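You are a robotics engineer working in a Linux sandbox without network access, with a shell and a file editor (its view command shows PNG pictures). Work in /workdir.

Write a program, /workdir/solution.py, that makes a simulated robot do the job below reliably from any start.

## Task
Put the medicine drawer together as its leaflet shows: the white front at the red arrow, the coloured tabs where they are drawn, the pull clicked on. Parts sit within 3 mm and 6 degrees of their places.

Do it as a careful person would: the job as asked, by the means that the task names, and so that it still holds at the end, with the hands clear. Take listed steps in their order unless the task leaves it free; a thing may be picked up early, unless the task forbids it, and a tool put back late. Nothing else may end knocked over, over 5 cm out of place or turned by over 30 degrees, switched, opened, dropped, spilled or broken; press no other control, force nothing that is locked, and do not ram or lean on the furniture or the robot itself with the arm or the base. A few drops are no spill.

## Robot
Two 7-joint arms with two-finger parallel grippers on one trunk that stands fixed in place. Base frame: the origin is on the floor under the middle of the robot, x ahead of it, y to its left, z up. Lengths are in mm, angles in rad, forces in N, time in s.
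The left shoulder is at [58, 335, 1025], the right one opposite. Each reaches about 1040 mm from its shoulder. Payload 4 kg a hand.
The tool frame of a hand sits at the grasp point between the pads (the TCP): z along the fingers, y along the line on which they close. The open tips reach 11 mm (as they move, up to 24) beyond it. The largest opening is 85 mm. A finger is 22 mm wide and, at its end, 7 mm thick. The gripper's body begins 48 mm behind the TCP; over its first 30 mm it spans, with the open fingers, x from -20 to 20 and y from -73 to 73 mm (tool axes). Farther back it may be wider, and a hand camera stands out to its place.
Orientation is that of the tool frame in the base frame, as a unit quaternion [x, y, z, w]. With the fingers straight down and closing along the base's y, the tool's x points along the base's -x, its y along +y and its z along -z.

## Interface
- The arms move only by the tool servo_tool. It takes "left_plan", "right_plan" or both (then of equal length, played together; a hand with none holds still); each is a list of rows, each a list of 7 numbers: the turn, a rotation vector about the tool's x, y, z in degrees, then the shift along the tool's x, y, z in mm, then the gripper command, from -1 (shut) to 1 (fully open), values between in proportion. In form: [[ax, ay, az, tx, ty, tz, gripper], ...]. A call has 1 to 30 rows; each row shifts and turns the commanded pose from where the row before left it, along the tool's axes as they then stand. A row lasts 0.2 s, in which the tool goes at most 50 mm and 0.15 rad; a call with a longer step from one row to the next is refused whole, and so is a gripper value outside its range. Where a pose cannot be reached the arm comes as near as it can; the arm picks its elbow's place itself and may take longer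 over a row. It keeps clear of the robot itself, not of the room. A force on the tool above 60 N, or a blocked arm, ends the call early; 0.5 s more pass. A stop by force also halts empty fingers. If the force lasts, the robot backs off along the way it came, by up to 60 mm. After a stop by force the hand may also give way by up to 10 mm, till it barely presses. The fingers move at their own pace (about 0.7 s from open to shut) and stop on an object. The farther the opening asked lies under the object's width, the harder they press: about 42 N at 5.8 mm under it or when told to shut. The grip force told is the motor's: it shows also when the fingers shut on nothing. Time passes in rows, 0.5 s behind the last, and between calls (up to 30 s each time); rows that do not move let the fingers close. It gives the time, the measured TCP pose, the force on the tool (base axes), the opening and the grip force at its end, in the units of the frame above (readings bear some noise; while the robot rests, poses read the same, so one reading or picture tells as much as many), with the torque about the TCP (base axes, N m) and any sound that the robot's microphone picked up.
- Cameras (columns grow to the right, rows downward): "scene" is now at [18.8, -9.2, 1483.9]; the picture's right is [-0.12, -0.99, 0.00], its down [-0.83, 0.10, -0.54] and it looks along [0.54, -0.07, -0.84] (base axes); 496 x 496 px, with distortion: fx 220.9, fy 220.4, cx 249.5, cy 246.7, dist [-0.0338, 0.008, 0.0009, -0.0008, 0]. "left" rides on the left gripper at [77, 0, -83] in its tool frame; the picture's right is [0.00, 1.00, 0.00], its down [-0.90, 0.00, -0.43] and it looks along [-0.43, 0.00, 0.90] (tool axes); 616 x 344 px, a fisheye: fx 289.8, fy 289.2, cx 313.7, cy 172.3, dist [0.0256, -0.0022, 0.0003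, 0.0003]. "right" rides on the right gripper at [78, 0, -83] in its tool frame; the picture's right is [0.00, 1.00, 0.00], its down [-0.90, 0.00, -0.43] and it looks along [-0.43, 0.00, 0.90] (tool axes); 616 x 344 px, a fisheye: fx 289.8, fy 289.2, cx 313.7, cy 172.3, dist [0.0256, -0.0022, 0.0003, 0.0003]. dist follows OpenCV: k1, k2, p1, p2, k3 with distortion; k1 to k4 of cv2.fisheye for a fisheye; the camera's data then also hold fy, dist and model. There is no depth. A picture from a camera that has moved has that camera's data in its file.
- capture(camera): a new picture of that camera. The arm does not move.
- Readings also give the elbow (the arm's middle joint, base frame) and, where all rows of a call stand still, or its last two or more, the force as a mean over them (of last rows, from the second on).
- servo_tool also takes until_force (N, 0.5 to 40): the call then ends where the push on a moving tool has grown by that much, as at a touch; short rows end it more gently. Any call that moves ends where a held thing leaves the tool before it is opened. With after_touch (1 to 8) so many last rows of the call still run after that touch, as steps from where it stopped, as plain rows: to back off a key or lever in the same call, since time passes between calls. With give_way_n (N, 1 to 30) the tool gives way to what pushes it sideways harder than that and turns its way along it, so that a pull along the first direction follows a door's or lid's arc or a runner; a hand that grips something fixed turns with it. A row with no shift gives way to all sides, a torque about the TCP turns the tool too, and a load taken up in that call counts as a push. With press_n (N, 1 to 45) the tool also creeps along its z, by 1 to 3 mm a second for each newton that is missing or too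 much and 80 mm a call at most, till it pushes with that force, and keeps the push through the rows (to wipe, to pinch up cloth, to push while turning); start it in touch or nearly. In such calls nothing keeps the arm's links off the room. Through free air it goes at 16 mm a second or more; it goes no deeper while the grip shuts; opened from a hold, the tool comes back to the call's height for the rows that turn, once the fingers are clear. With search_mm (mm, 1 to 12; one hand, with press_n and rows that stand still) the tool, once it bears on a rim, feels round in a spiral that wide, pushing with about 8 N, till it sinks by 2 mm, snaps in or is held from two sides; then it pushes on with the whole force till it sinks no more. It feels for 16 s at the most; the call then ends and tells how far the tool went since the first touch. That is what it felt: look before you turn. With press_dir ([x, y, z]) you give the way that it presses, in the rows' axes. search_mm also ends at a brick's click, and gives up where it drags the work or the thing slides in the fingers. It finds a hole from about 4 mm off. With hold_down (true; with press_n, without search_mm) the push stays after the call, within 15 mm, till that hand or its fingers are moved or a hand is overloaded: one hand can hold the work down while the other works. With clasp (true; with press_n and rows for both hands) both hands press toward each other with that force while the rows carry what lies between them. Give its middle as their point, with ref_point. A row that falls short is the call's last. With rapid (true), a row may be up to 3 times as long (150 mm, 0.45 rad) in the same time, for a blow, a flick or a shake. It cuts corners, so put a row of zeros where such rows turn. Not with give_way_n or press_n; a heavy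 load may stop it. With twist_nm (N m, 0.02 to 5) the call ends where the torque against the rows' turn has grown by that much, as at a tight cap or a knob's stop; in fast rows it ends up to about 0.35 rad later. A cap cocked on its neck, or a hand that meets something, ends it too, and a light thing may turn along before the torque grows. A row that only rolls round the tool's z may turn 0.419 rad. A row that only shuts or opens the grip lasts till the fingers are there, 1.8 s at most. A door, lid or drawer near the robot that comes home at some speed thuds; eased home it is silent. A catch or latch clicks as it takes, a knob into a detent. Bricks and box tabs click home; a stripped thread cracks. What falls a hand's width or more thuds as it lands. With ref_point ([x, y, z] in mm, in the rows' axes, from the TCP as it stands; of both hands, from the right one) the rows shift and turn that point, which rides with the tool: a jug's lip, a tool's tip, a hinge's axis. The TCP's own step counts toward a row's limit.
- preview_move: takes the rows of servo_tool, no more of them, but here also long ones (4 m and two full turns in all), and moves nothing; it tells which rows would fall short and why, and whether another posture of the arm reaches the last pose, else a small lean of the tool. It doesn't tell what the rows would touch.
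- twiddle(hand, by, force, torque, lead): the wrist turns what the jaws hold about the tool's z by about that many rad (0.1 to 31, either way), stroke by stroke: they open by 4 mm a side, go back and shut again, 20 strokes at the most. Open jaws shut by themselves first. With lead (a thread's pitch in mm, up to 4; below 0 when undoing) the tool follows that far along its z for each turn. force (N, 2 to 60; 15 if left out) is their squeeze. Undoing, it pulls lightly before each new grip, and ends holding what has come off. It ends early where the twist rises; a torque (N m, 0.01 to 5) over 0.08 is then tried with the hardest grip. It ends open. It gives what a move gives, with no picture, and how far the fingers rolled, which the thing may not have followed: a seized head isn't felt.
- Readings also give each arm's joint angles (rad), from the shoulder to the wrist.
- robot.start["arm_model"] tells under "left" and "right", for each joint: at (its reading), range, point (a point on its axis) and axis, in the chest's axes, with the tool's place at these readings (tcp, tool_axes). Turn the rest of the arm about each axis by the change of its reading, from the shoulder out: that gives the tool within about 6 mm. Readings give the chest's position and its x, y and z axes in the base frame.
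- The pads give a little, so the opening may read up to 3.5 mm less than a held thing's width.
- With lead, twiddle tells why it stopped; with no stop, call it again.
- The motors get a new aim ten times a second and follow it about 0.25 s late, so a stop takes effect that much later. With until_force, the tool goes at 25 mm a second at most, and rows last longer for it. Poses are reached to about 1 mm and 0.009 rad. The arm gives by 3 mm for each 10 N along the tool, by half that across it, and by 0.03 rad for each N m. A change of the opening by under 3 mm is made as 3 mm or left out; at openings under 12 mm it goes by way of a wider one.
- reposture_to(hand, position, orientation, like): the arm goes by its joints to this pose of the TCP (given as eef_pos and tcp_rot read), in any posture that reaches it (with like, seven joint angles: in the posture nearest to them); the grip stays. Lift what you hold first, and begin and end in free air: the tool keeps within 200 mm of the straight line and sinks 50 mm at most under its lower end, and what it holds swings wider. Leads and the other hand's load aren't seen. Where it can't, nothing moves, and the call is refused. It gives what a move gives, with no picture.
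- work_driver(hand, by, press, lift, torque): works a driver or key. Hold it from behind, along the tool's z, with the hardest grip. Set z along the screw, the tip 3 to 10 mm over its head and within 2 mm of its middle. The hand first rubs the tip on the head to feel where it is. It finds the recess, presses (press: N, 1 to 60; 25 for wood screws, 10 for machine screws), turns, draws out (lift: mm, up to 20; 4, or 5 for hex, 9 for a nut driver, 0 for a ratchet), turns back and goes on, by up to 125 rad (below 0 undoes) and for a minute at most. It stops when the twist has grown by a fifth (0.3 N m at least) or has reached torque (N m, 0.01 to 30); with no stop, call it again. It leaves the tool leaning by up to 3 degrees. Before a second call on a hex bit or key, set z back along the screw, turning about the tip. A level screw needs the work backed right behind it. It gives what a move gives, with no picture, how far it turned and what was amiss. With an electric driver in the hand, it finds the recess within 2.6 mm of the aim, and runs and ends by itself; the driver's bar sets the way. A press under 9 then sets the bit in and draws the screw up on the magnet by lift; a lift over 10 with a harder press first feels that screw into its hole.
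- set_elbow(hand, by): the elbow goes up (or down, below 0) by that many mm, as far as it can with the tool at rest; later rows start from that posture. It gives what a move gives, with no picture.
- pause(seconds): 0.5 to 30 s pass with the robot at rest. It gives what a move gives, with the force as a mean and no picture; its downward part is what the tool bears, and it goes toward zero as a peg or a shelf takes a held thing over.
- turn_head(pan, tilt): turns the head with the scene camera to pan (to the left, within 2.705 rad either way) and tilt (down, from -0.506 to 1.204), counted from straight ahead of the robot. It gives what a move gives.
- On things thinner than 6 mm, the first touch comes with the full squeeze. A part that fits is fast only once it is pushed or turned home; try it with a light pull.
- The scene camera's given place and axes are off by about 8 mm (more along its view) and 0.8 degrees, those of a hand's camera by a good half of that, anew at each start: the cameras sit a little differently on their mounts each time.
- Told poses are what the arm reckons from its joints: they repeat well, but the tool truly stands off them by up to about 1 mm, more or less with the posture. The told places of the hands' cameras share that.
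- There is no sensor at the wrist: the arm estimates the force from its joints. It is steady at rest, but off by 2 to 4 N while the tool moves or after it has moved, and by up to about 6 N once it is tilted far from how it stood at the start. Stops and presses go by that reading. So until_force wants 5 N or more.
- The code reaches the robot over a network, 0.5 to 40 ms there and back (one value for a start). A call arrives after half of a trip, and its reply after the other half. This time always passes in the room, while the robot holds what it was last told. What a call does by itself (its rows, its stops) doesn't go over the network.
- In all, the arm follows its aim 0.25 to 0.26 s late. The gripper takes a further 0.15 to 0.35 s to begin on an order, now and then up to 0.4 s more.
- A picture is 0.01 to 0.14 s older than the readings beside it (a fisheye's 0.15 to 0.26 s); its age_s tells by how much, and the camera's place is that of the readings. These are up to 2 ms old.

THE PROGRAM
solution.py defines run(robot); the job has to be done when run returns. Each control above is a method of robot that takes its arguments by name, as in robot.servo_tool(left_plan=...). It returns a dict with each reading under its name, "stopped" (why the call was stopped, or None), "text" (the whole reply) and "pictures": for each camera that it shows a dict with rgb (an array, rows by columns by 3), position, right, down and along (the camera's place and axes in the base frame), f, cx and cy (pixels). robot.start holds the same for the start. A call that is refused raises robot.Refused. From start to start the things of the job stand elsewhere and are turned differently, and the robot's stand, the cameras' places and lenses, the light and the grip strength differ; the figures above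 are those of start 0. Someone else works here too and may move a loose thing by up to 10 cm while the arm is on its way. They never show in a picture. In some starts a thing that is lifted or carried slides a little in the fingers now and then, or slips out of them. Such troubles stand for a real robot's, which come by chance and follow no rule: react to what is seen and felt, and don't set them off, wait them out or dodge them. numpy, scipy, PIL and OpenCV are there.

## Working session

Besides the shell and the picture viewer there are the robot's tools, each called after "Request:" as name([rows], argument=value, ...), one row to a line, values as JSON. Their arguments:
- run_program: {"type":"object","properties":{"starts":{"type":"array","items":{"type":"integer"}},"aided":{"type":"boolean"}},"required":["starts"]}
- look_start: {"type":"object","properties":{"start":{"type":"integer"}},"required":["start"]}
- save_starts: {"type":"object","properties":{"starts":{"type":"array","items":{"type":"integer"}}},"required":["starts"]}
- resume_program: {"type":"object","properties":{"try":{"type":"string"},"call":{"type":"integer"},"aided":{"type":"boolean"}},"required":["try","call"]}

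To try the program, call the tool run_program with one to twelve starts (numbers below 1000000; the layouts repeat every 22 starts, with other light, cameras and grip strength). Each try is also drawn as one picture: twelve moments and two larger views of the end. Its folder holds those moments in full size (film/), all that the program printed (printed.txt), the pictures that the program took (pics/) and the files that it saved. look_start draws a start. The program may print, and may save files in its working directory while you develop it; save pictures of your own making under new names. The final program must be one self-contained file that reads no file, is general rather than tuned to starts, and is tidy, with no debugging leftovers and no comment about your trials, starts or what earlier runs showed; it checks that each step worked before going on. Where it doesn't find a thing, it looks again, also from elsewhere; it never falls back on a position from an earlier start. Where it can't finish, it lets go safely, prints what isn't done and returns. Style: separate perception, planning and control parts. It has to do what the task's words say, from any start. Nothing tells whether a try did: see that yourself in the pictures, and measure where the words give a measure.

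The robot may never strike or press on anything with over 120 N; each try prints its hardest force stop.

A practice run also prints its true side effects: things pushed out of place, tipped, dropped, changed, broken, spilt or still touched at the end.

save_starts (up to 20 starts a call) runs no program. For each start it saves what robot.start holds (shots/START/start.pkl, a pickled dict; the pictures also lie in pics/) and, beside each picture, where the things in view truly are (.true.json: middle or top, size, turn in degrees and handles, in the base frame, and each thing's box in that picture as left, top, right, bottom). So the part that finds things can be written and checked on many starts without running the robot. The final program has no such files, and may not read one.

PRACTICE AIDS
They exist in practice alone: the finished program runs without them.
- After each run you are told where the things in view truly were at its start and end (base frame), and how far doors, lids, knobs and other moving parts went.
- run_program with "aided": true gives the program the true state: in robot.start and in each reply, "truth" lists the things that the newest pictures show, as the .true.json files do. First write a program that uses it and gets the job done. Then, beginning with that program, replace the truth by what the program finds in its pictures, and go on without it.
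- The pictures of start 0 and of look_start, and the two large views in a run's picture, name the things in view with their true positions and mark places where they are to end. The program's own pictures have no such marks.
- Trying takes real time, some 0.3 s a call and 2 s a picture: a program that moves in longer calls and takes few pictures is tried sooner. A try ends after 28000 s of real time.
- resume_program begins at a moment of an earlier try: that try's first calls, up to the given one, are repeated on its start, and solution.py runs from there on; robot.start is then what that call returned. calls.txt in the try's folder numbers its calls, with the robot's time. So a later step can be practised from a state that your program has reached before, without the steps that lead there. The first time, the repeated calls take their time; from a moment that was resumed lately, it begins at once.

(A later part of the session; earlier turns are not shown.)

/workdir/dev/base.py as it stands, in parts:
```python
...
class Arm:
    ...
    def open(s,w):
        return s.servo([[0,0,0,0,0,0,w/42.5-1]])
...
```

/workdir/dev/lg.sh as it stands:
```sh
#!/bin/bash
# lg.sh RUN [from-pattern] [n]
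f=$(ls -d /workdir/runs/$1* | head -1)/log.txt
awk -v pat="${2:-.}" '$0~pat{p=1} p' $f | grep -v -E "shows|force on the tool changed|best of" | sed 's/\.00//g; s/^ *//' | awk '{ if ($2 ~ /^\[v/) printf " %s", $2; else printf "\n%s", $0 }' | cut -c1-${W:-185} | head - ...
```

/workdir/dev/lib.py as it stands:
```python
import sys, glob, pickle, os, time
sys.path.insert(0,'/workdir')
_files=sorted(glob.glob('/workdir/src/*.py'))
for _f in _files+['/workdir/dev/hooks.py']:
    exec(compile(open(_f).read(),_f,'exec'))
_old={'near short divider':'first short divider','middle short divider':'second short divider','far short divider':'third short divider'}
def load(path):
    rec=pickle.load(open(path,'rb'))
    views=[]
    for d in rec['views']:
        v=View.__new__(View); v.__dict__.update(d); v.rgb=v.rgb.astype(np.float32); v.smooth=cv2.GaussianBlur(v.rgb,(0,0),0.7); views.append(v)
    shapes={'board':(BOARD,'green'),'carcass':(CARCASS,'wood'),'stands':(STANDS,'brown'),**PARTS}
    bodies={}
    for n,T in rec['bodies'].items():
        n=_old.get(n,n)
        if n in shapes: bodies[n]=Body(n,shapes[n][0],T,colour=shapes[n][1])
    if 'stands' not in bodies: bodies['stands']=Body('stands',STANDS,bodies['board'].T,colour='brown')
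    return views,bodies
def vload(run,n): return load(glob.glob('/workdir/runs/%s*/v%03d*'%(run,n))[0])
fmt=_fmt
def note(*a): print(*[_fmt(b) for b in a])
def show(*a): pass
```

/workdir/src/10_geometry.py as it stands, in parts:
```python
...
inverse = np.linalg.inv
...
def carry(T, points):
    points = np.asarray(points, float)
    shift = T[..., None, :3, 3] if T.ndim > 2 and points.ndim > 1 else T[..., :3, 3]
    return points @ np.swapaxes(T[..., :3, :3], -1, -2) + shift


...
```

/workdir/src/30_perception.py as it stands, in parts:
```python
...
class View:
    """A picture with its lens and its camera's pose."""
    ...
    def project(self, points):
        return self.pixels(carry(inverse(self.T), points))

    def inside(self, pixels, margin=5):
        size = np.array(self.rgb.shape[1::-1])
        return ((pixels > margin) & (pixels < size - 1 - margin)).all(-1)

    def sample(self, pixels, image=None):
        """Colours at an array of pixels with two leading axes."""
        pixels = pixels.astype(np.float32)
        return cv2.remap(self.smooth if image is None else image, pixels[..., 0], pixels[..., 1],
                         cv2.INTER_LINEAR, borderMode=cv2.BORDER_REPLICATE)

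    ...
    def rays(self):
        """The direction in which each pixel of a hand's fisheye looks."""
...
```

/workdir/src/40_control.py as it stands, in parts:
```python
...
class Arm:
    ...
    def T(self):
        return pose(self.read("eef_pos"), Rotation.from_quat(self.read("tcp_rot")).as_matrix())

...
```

View /workdir/pics/a.png

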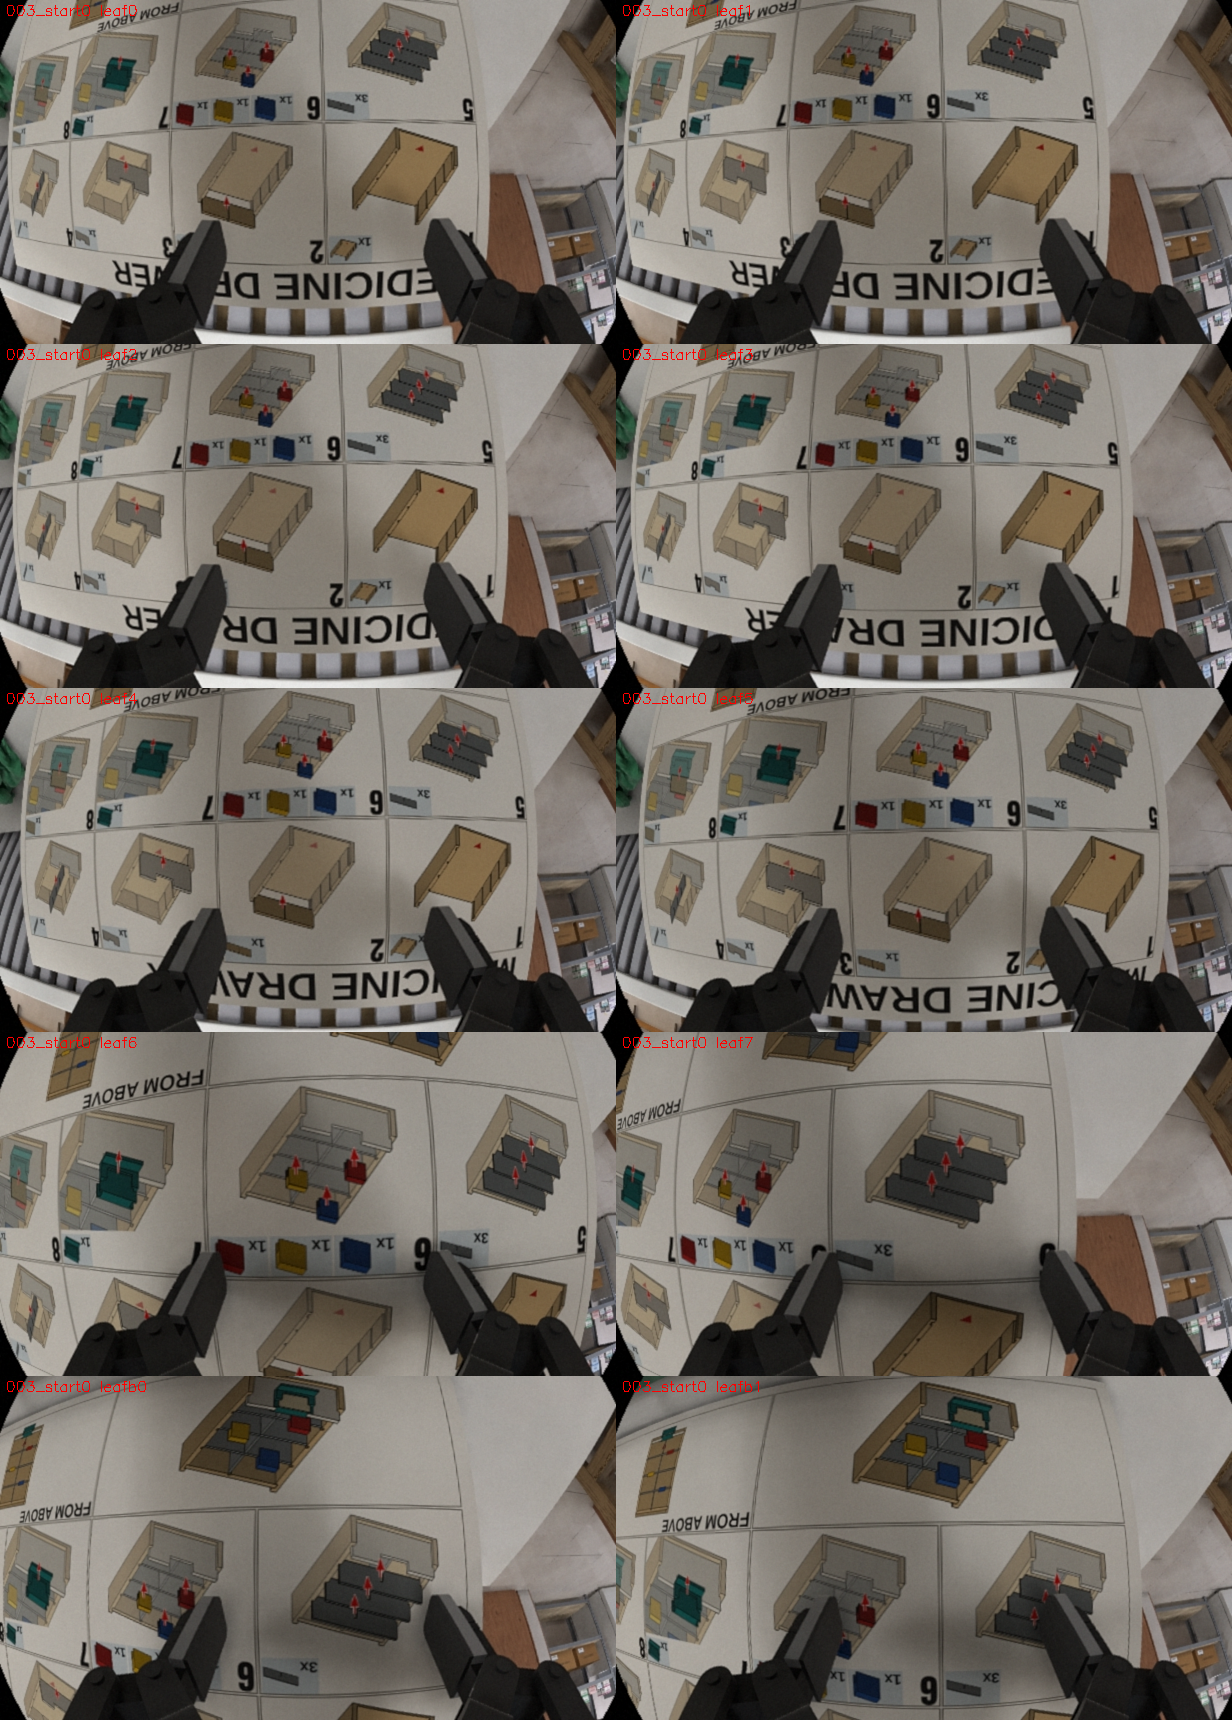

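```bash
cd /workdir
grep -h -E "SEATED|lowered" runs/021_start{1,3,5,6}/log.txt | grep -A1 -B1 -E "plate|pull" | cut -c1-150 | head -50; echo; dev/lg.sh 022 . 70
```

```text
 349.1 lowered [1.24 -1.23 -0.50 -1.02 -0.35 -0.27] [-8.50 4.60 33.90]
 352.6 SEATED pull 0.49 [0.05 -0.18 0.35 -0.28 0.38 0.18]
 382.9 lowered [-0.20 0.22 7.64 -0.08 0.00 -0.12] [0.50 -0.70 0.80]
 385.3 SEATED name plate 0.53 [-0.39 -0.65 0.17 -0.14 -1.02 -0.21]
  47.3 lowered [-0.19 -0.36 0.54 -0.12 -0.31 0.30] [1.10 0.90 2.30]
--
 320.3 lowered [0.69 -1.11 0.19 -0.82 -0.03 0.02] [-4.10 4.60 24.00]
 323.4 SEATED pull 0.61 [-0.25 -0.26 0.25 -0.02 0.81 0.42]
 354.0 lowered [-0.63 -0.07 5.99 -0.47 0.03 0.35] [-1.50 -0.20 0.30]
 356.5 SEATED name plate 1.00 [-0.24 0.47 -0.00 -0.29 -0.48 -0.06]
  58.5 lowered [0.36 -0.21 -0.10 -0.38 -0.30 0.22] [0.50 -0.10 1.90]
--
 366.0 lowered [1.09 -0.22 0.17 -0.13 -0.36 0.08] [-3.80 4.70 24.90]
 369.0 SEATED pull 0.59 [0.13 0.47 1.72 0.11 0.13 0.01]
 439.5 lowered [0.42 0.40 15.70 -0.12 -0.00 0.06] [-0.20 -1.80 1.30]
 458.3 lowered [3.18 1.72 -0.32 0.46 -0.99 -0.20] [-7.00 -11.40 44.30]
 462.2 SEATED pull 0.73 [0.40 0.16 0.62 -0.00 1.31 0.13]
 493.0 lowered [-0.41 -0.26 7.40 0.03 0.13 -0.27] [1.20 -0.70 2.30]
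 495.4 SEATED name plate 0.84 [-0.25 -0.38 0.37 0.17 -0.74 -0.15]
  57.0 lowered [0.05 0.27 0.09 0.10 -0.22 -0.09] [-0.90 0.30 3.00]
--
 411.6 lowered [0.75 -0.49 -0.14 -0.50 -0.01 -0.16] [-4.20 3.10 24.70]
 414.6 SEATED pull 0.60 [-0.00 -0.20 0.68 -0.17 -0.39 0.21]
 446.4 lowered [-0.40 -0.52 2.90 -0.02 0.00 -0.41] [0.90 -0.20 0.50]
 449.1 SEATED name plate 0.91 [0.08 0.11 -0.58 -0.03 0.13 0.09]

 [v001_search]
432.2 FIND name plate 648 0.99 0.95 -0.01 [2.01 -204 1.38 105.59 -34.02 106.20] [v002_close]
449.5 FIND name plate 409 1 0.97 0.45 [1.93 -204.12 2.99 106.04 -34.50 106.13]
449.5 rest 0.58 [-2.30]
449.5 plans [inf inf 16.21]
449.5 PICK name plate r w50.0 tip[-1 0 2] z[-1 0 0] x[0 0 1] 7 [v003_pick]
467.6 gripped None 50 50 [0.60 -1.60 4.20] [0.35 -1.03 -1.79 0.04 0.11 -0.08]
469.0 plans [inf 10.64]
469.0 HANDOVER r w50.0 tip[0 -1 2] z[-1 -0 0] x[0 -0 1] l w2.0 tip[0 0 30] z[0 -0 -1] x[0 1 -0] [600.14 -12.65 927.35]
475.2     > servo_tool stopped in row 24 (right hand): the held thing left the tool; the commanded pose is now the measured one
475.2 DROP at [[606.10 -40 937.50] [599.60 75.30 1015.30]]
475.2 TROUBLE the part slipped out of the fingers
475.2 checkpoint at call 312 [v004_search]
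483.9 FIND name plate 306 0.84 0.94 0.18 [-185.35 1.01 1.37 121.55 -7.67 123.62] [v005_close]
502.2 FIND name plate 381 0.89 0.97 0.98 [-185.51 2.16 2.07 6.68 88.75 -7.92]
502.2 rest 1.30 [-1.70]
502.2 plans [inf inf 12.70 12.67]
502.2 PICK name plate r w50.0 tip[1 0 18] z[1 0 0] x[0 0 1] 22 [v006_pick]
518.8 gripped None 50 50 [-0.40 -0.30 3.60] [0.17 -0.97 -1.74 -0.10 0.24 -0.16]
520.2 plans [inf 10.49]
520.2 HANDOVER r w50.0 tip[-0 1 18] z[1 -0 0] x[-0 0 1] l w2.0 tip[0 0 30] z[0 -0 -1] x[0 -1 0] [598.89 -12.66 927.36]
529.1 in fingers [0.64]
529.1 measure [0.62 0.75] [-0.29 1.10 -0.92 -0.34 -0.97 -0.17] base [0.88 0.83] [v007_held]
535.6 gripped None 2.40 2 [0.60 -1.10 1.30] [0.79 -0.01 -0.32 0.36 0.37 -0.22]
538.3 plans [4.30]
547.3 in fingers [0.89]
547.3 measure [0.84 0.93] [0.37 1.09 0.70 0.42 0.35 -0.02] base [0.78 0.78] [v008_held]
550.1 in fingers [0.87]
550.1 measure [0.83 0.97] [-0.25 0.24 0.17 0.01 0.02 0.05] base [0.79 0.78] [v009_held]
550.1 miss [-0.24 0.01 -0.23 -0.02 0.28 -0.12]
556.6 lowered [-0.05 -0.14 7.77 -0.10 0.20 -0.12] [1.60 -0.20 2.30]
559.0 in place [0.82 0.88 0.81]
559.0 SEATED name plate 0.88 [-0.24 -0.44 4.20 0.12 -0.31 -0.23] [v010_done]
567.3 in place [0.68 0.72]
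567.3 SEATED name plate 0.72 [-0.21 -0.42 3.12 0.22 -0.45 -0.12] [v011_done]
574.6 in place [1 0.96]
574.6 SEATED name plate 1 [0.04 -0.25 -0.82 0.12 0.10 -0.06] [v012_done]
574.6 checkpoint at call 370
```

```bash
cd /workdir && dev/lg.sh 021_start5 "PICK pull" 60; cat runs/021_start5/printed.txt
```

```text
329.6 PICK pull l w14.6 tip[0 -5 33] z[0 -0.26 -0.97] x[0 -1 0.30] 22 [v041_pick]
346.3 gripped None 14.80 14.60 [1.30 -0.70 -0.90] [0.15 -0.56 -0.21 -0.11 0.10 0]
347.6 plans [0.85]
351.1 in fingers [0.70]
351.1 measure [0.68 0.70] [-0.14 -0.46 -2.40 -0.09 -0.23 0.34] base [0.84 0.74] [v042_held]
355.3 in fingers [0.71]
355.3 measure [0.68 0.72] [0.03 0.46 0.42 0.26 -0.11 0.09] base [0.85 0.75] [v043_held]
355.3 miss [0.14 -0.43 1.26 0.37 -0.05 -0.05]
363.9 press 15 [-1.40 2.10 14.90] [591.60 70.90 844.40]
366.0     > servo_tool heard: snap
366.0 press 25 [-3.80 4.70 24.90] [591.30 70.90 843.40]
366.0 lowered [1.09 -0.22 0.17 -0.13 -0.36 0.08] [-3.80 4.70 24.90]
369.0 in place [0.59]
369.0 SEATED pull 0.59 [0.13 0.47 1.72 0.11 0.13 0.01] [v044_done]
372.5     > servo_tool stopped in row 5 (left hand): the held thing left the tool; the commanded pose is now the measured one
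372.5 DROP at [[589.90 69.90 852.50]]
372.5 TROUBLE the part slipped out of the fingers
372.5 checkpoint at call 246 [v045_search]
381.6 FIND pull 1027 0.69 0.91 -0.65 [-99.81 1.91 36.15 0.14 -0.01 -0.35] [v046_close]
408.0 FIND pull 1133 0.59 0.96 -1.03 [-99.59 3.12 37.41 0.18 0.28 -0.43]
408.0 plans [1.84 1.81]
408.0 PICK pull r w14.6 tip[0 2 29] z[0 0.26 -0.97] x[0 1 0.30] 22 [v047_pick]
426.7 gripped None 14.80 14.60 [0.80 -2 -0.30] [0.86 0.26 -0.49 0.19 -0.06 -0]
428.1 plans [0.99]
430.8 in fingers [0.62]
430.8 measure [0.60 0.62] [-0.70 -0.65 -1.48 -0.74 0.69 -0.14] base [0.78 0.80] [v048_held]
434.9 in fingers [0.64]
434.9 measure [0.55 0.68] [-0.35 0.36 -0.32 0.32 0.24 -0.15] base [0.81 0.80] [v049_held]
434.9 miss [-0.02 -0.10 0.12 0.20 0.20 -0.24]
439.5 lowered [0.42 0.40 15.70 -0.12 -0 0.06] [-0.20 -1.80 1.30]
443.5 in fingers [0.61]
443.5 measure [0.57 0.64] [0.32 -0.12 0.15 0.01 0.01 -0.19] base [0.82 0.80] [v050_held]
443.5 miss [0.03 0.02 0.96 0.04 0.09 -0.30]
452.0 press 15 [1.20 -3.80 13.80] [589.10 68.80 839.80]
454.1 press 25 [-1.90 -5.50 23] [589.30 69.10 839.70]
456.2 press 35 [-4.40 -8.60 34.20] [590.40 69.20 839.40]
458.3 press 45 [-7 -11.40 44.30] [591 69.70 839.20]
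458.3 lowered [3.18 1.72 -0.32 0.46 -0.99 -0.20] [-7 -11.40 44.30]
462.2 in place [0.73]
462.2 SEATED pull 0.73 [0.40 0.16 0.62 -0 1.31 0.13] [v051_done]
462.2 checkpoint at call 291
462.2 plans [6.11 5.42]
462.2 PICK name plate r w2.0 tip[0 0 30] z[0 -0 -1] x[0 1 -0] 22 [v052_pick]
472.0 gripped None 2.40 2 [-1.90 -1.90 0.10] [-0.41 1.09 -0.82 0.21 0 -0.22]
473.4 plans [4.11]
482.8 in fingers [0.91]
482.8 measure [0.93 0.92] [0.94 0.02 0.22 -0.64 0.81 -0.12] base [0.76 0.71] [v053_held]
486.9 in fingers [0.83]
486.9 measure [0.73 0.93] [0.17 0.03 -0.05 0 -0.19 0.08] base [0.79 0.77] [v054_held]
486.9 miss [0.48 -0.64 -0.55 0.02 -0.36 0.21]
493.0 lowered [-0.41 -0.26 7.40 0.03 0.13 -0.27] [1.20 -0.70 2.30]
495.4 in place [0.84 0.83 0.79]
495.4 SEATED name plate 0.84 [-0.25 -0.38 0.37 0.17 -0.74 -0.15] [v055_done]
495.4 checkpoint at call 314
Try 1 for the pull: the part slipped out of the fingers.
The drawer is put together.
```

View /workdir/runs/021_start5/film.png

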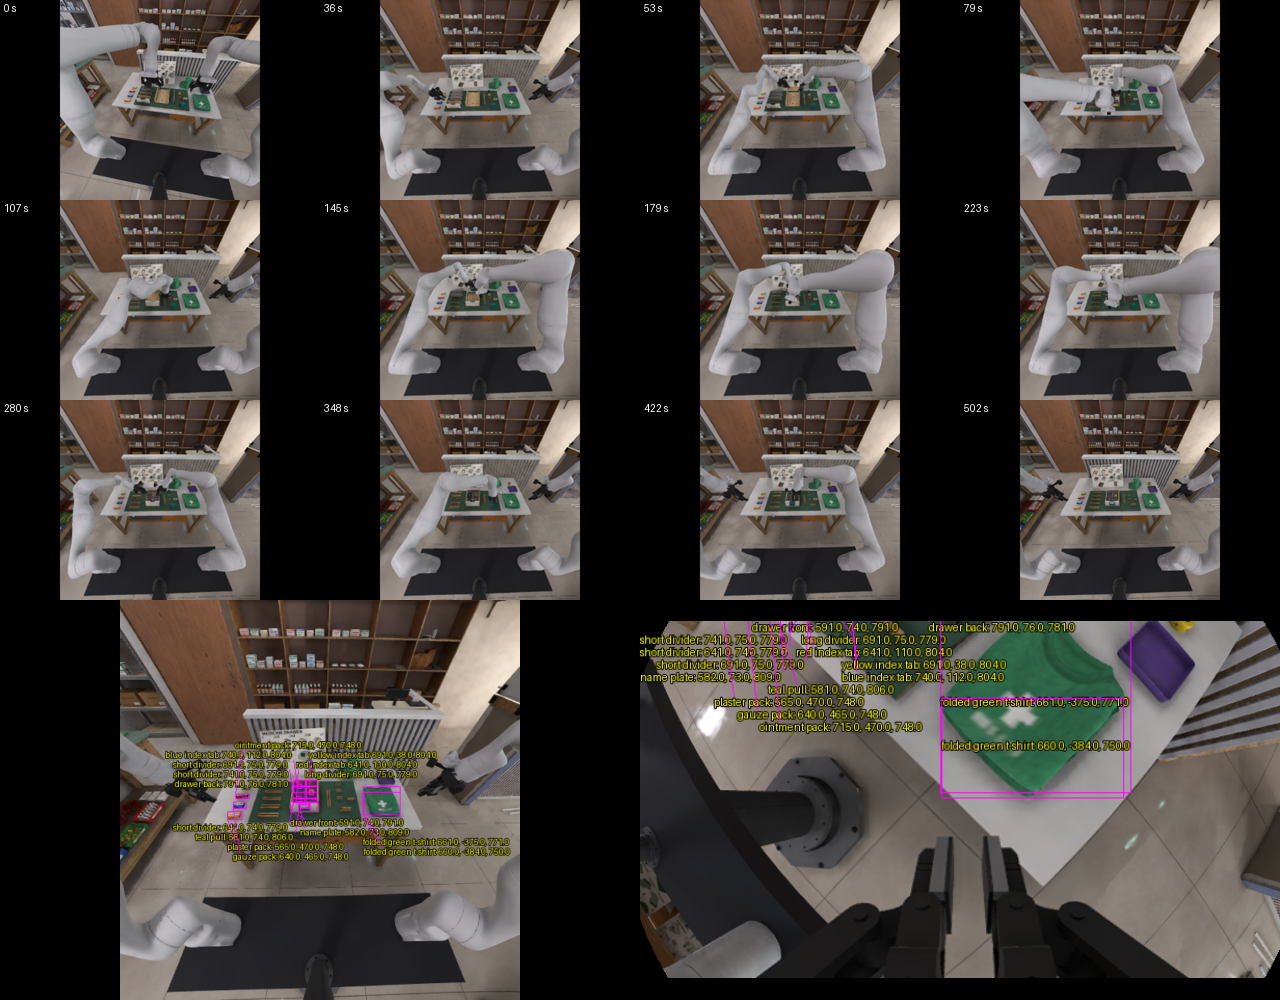

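```bash
cd /workdir
cat > dev/t11.py <<'E'
from lib import *
ims=[]
for run,ns in (('022',(1,2,4,5,7,8,9,12)),('021_start3',(1,)),('021_start5',(53,55))):
  for n in ns:
    views,B=vload(run,n)
    p=B.get('name plate')
    if p is None:
        p=vload(run,n+1)[1].get('name plate')
    for v in views:
        eye=carry(inverse(p.T),v.T[:3,3])
        ys,zs=np.meshgrid(np.arange(-30,30,0.4),np.arange(41,-5,-0.4))
        pts=carry(p.T,np.stack([np.sign(eye[0])+0*ys,ys*np.sign(eye[0]),zs],-1))
        px=v.project(pts)
        if not v.inside(px).all(): continue
        im=np.ascontiguousarray(v.sample(px,v.rgb)[...,::-1].astype(np.uint8)); cv2.putText(im,'%s %d'%(run[-3:],n),(2,10),0,0.35,(0,0,255),1); ims.append(im)
while len(ims)%8: ims.append(ims[0]*0)
cv2.imwrite('/workdir/pics/a.png',np.vstack([np.hstack(ims[i:i+8]) for i in range(0,len(ims),8)]))
E
cd dev && python3 t11.py
```

```text
(no output)
```

View /workdir/pics/a.png

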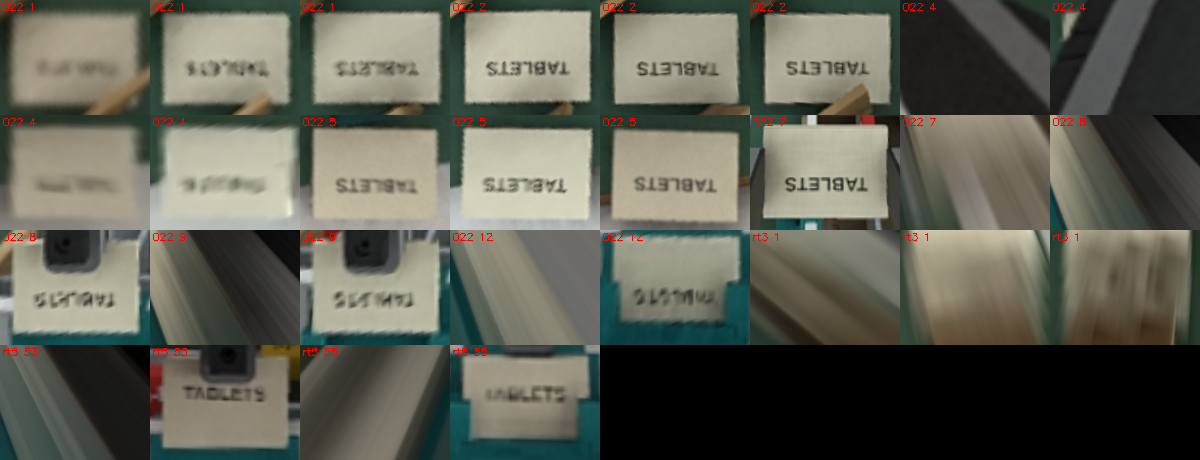

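```bash
cd /workdir
grep -h "DROP at" runs/*/log.txt; cat > dev/t12.py <<'E'
from lib import *
ims=[]
for d in sorted(glob.glob('/workdir/runs/007*')):
    o=pickle.load(open(d+'/out.pkl','rb'))
    for k in ('mid',):
        p=o[k]; print(d,k,np.round(p['position']),np.round(p['along'],2)); ims.append(np.ascontiguousarray(p['rgb'][...,::-1]))
cv2.imwrite('/workdir/pics/a.png',np.vstack([np.hstack(ims[i:i+2]) for i in range(0,len(ims),2)]))
o=pickle.load(open('/workdir/runs/003_start0/out.pkl','rb'))
def tri(obs):
    A=np.zeros((3,3));b=np.zeros(3)
    for k,(u,v) in obs:
        w=View(o[k],'l'); r=w.rays()[v,u]; M=np.eye(3)-np.outer(r,r); A+=M; b+=M@w.T[:3,3]
    return np.linalg.solve(A,b).round()
print(tri([('leafb0',(57,88)),('leafb1',(672-616,1468-1376)),('leaf6',(72,1062-1032))]), tri([('leafb0',(277,1490-1376+0)),('leafb1',(948-616,1476-1376))]))
for k in o: print(k,np.round(o[k]['position']),np.round(o[k]['along'],2))
E
cd dev; python3 t12.py
```

```text
 115.0 DROP at [[679.60 256.70 889.00]]
 114.8 DROP at [[713.30 146.10 887.90] [518.80 -319.30 984.70]]
 180.7 DROP at [[735.80 184.70 891.10] [486.20 -349.00 1017.60]]
 423.6 DROP at [[652.00 -197.90 894.20] [473.70 361.60 1017.00]]
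 465.3 DROP at [[696.10 -195.90 778.00]]
 593.6 DROP at [[703.90 -224.50 777.40]]
 372.5 DROP at [[589.90 69.90 852.50]]
 475.2 DROP at [[606.10 -40.00 937.50] [599.60 75.30 1015.30]]
/workdir/runs/007_start17 mid [ 842.   -2. 1011.] [ 0.64  0.   -0.77]
/workdir/runs/007_start4 mid [ 843.   97. 1011.] [ 0.64 -0.   -0.77]
/workdir/runs/007_start6 mid [ 844.   50. 1011.] [ 0.64  0.   -0.77]
/workdir/runs/007_start9 mid [ 842.  148. 1009.] [ 0.64  0.   -0.77]
[973. -49. 657.] [902. 305. 819.]
leaf [ 687.  194. 1039.] [ 0.87  0.   -0.5 ]
leaf0 [ 818.  288. 1016.] [ 0.87  0.   -0.5 ]
leaf1 [ 820.  286. 1016.] [ 0.87  0.   -0.5 ]
leaf2 [ 821.  279. 1013.] [ 0.87 -0.01 -0.49]
leaf3 [ 822.  270. 1012.] [ 0.87 -0.01 -0.49]
leaf4 [ 821.  252. 1005.] [ 0.88 -0.01 -0.48]
leaf5 [821. 239. 996.] [ 0.88 -0.01 -0.48]
leaf6 [834. 243. 934.] [ 0.87 -0.   -0.49]
leaf7 [836. 340. 934.] [ 0.86  0.   -0.5 ]
leafb0 [819. 324. 922.] [ 0.8  0.  -0.6]
leafb1 [814. 295. 919.] [ 0.8   0.   -0.61]
```

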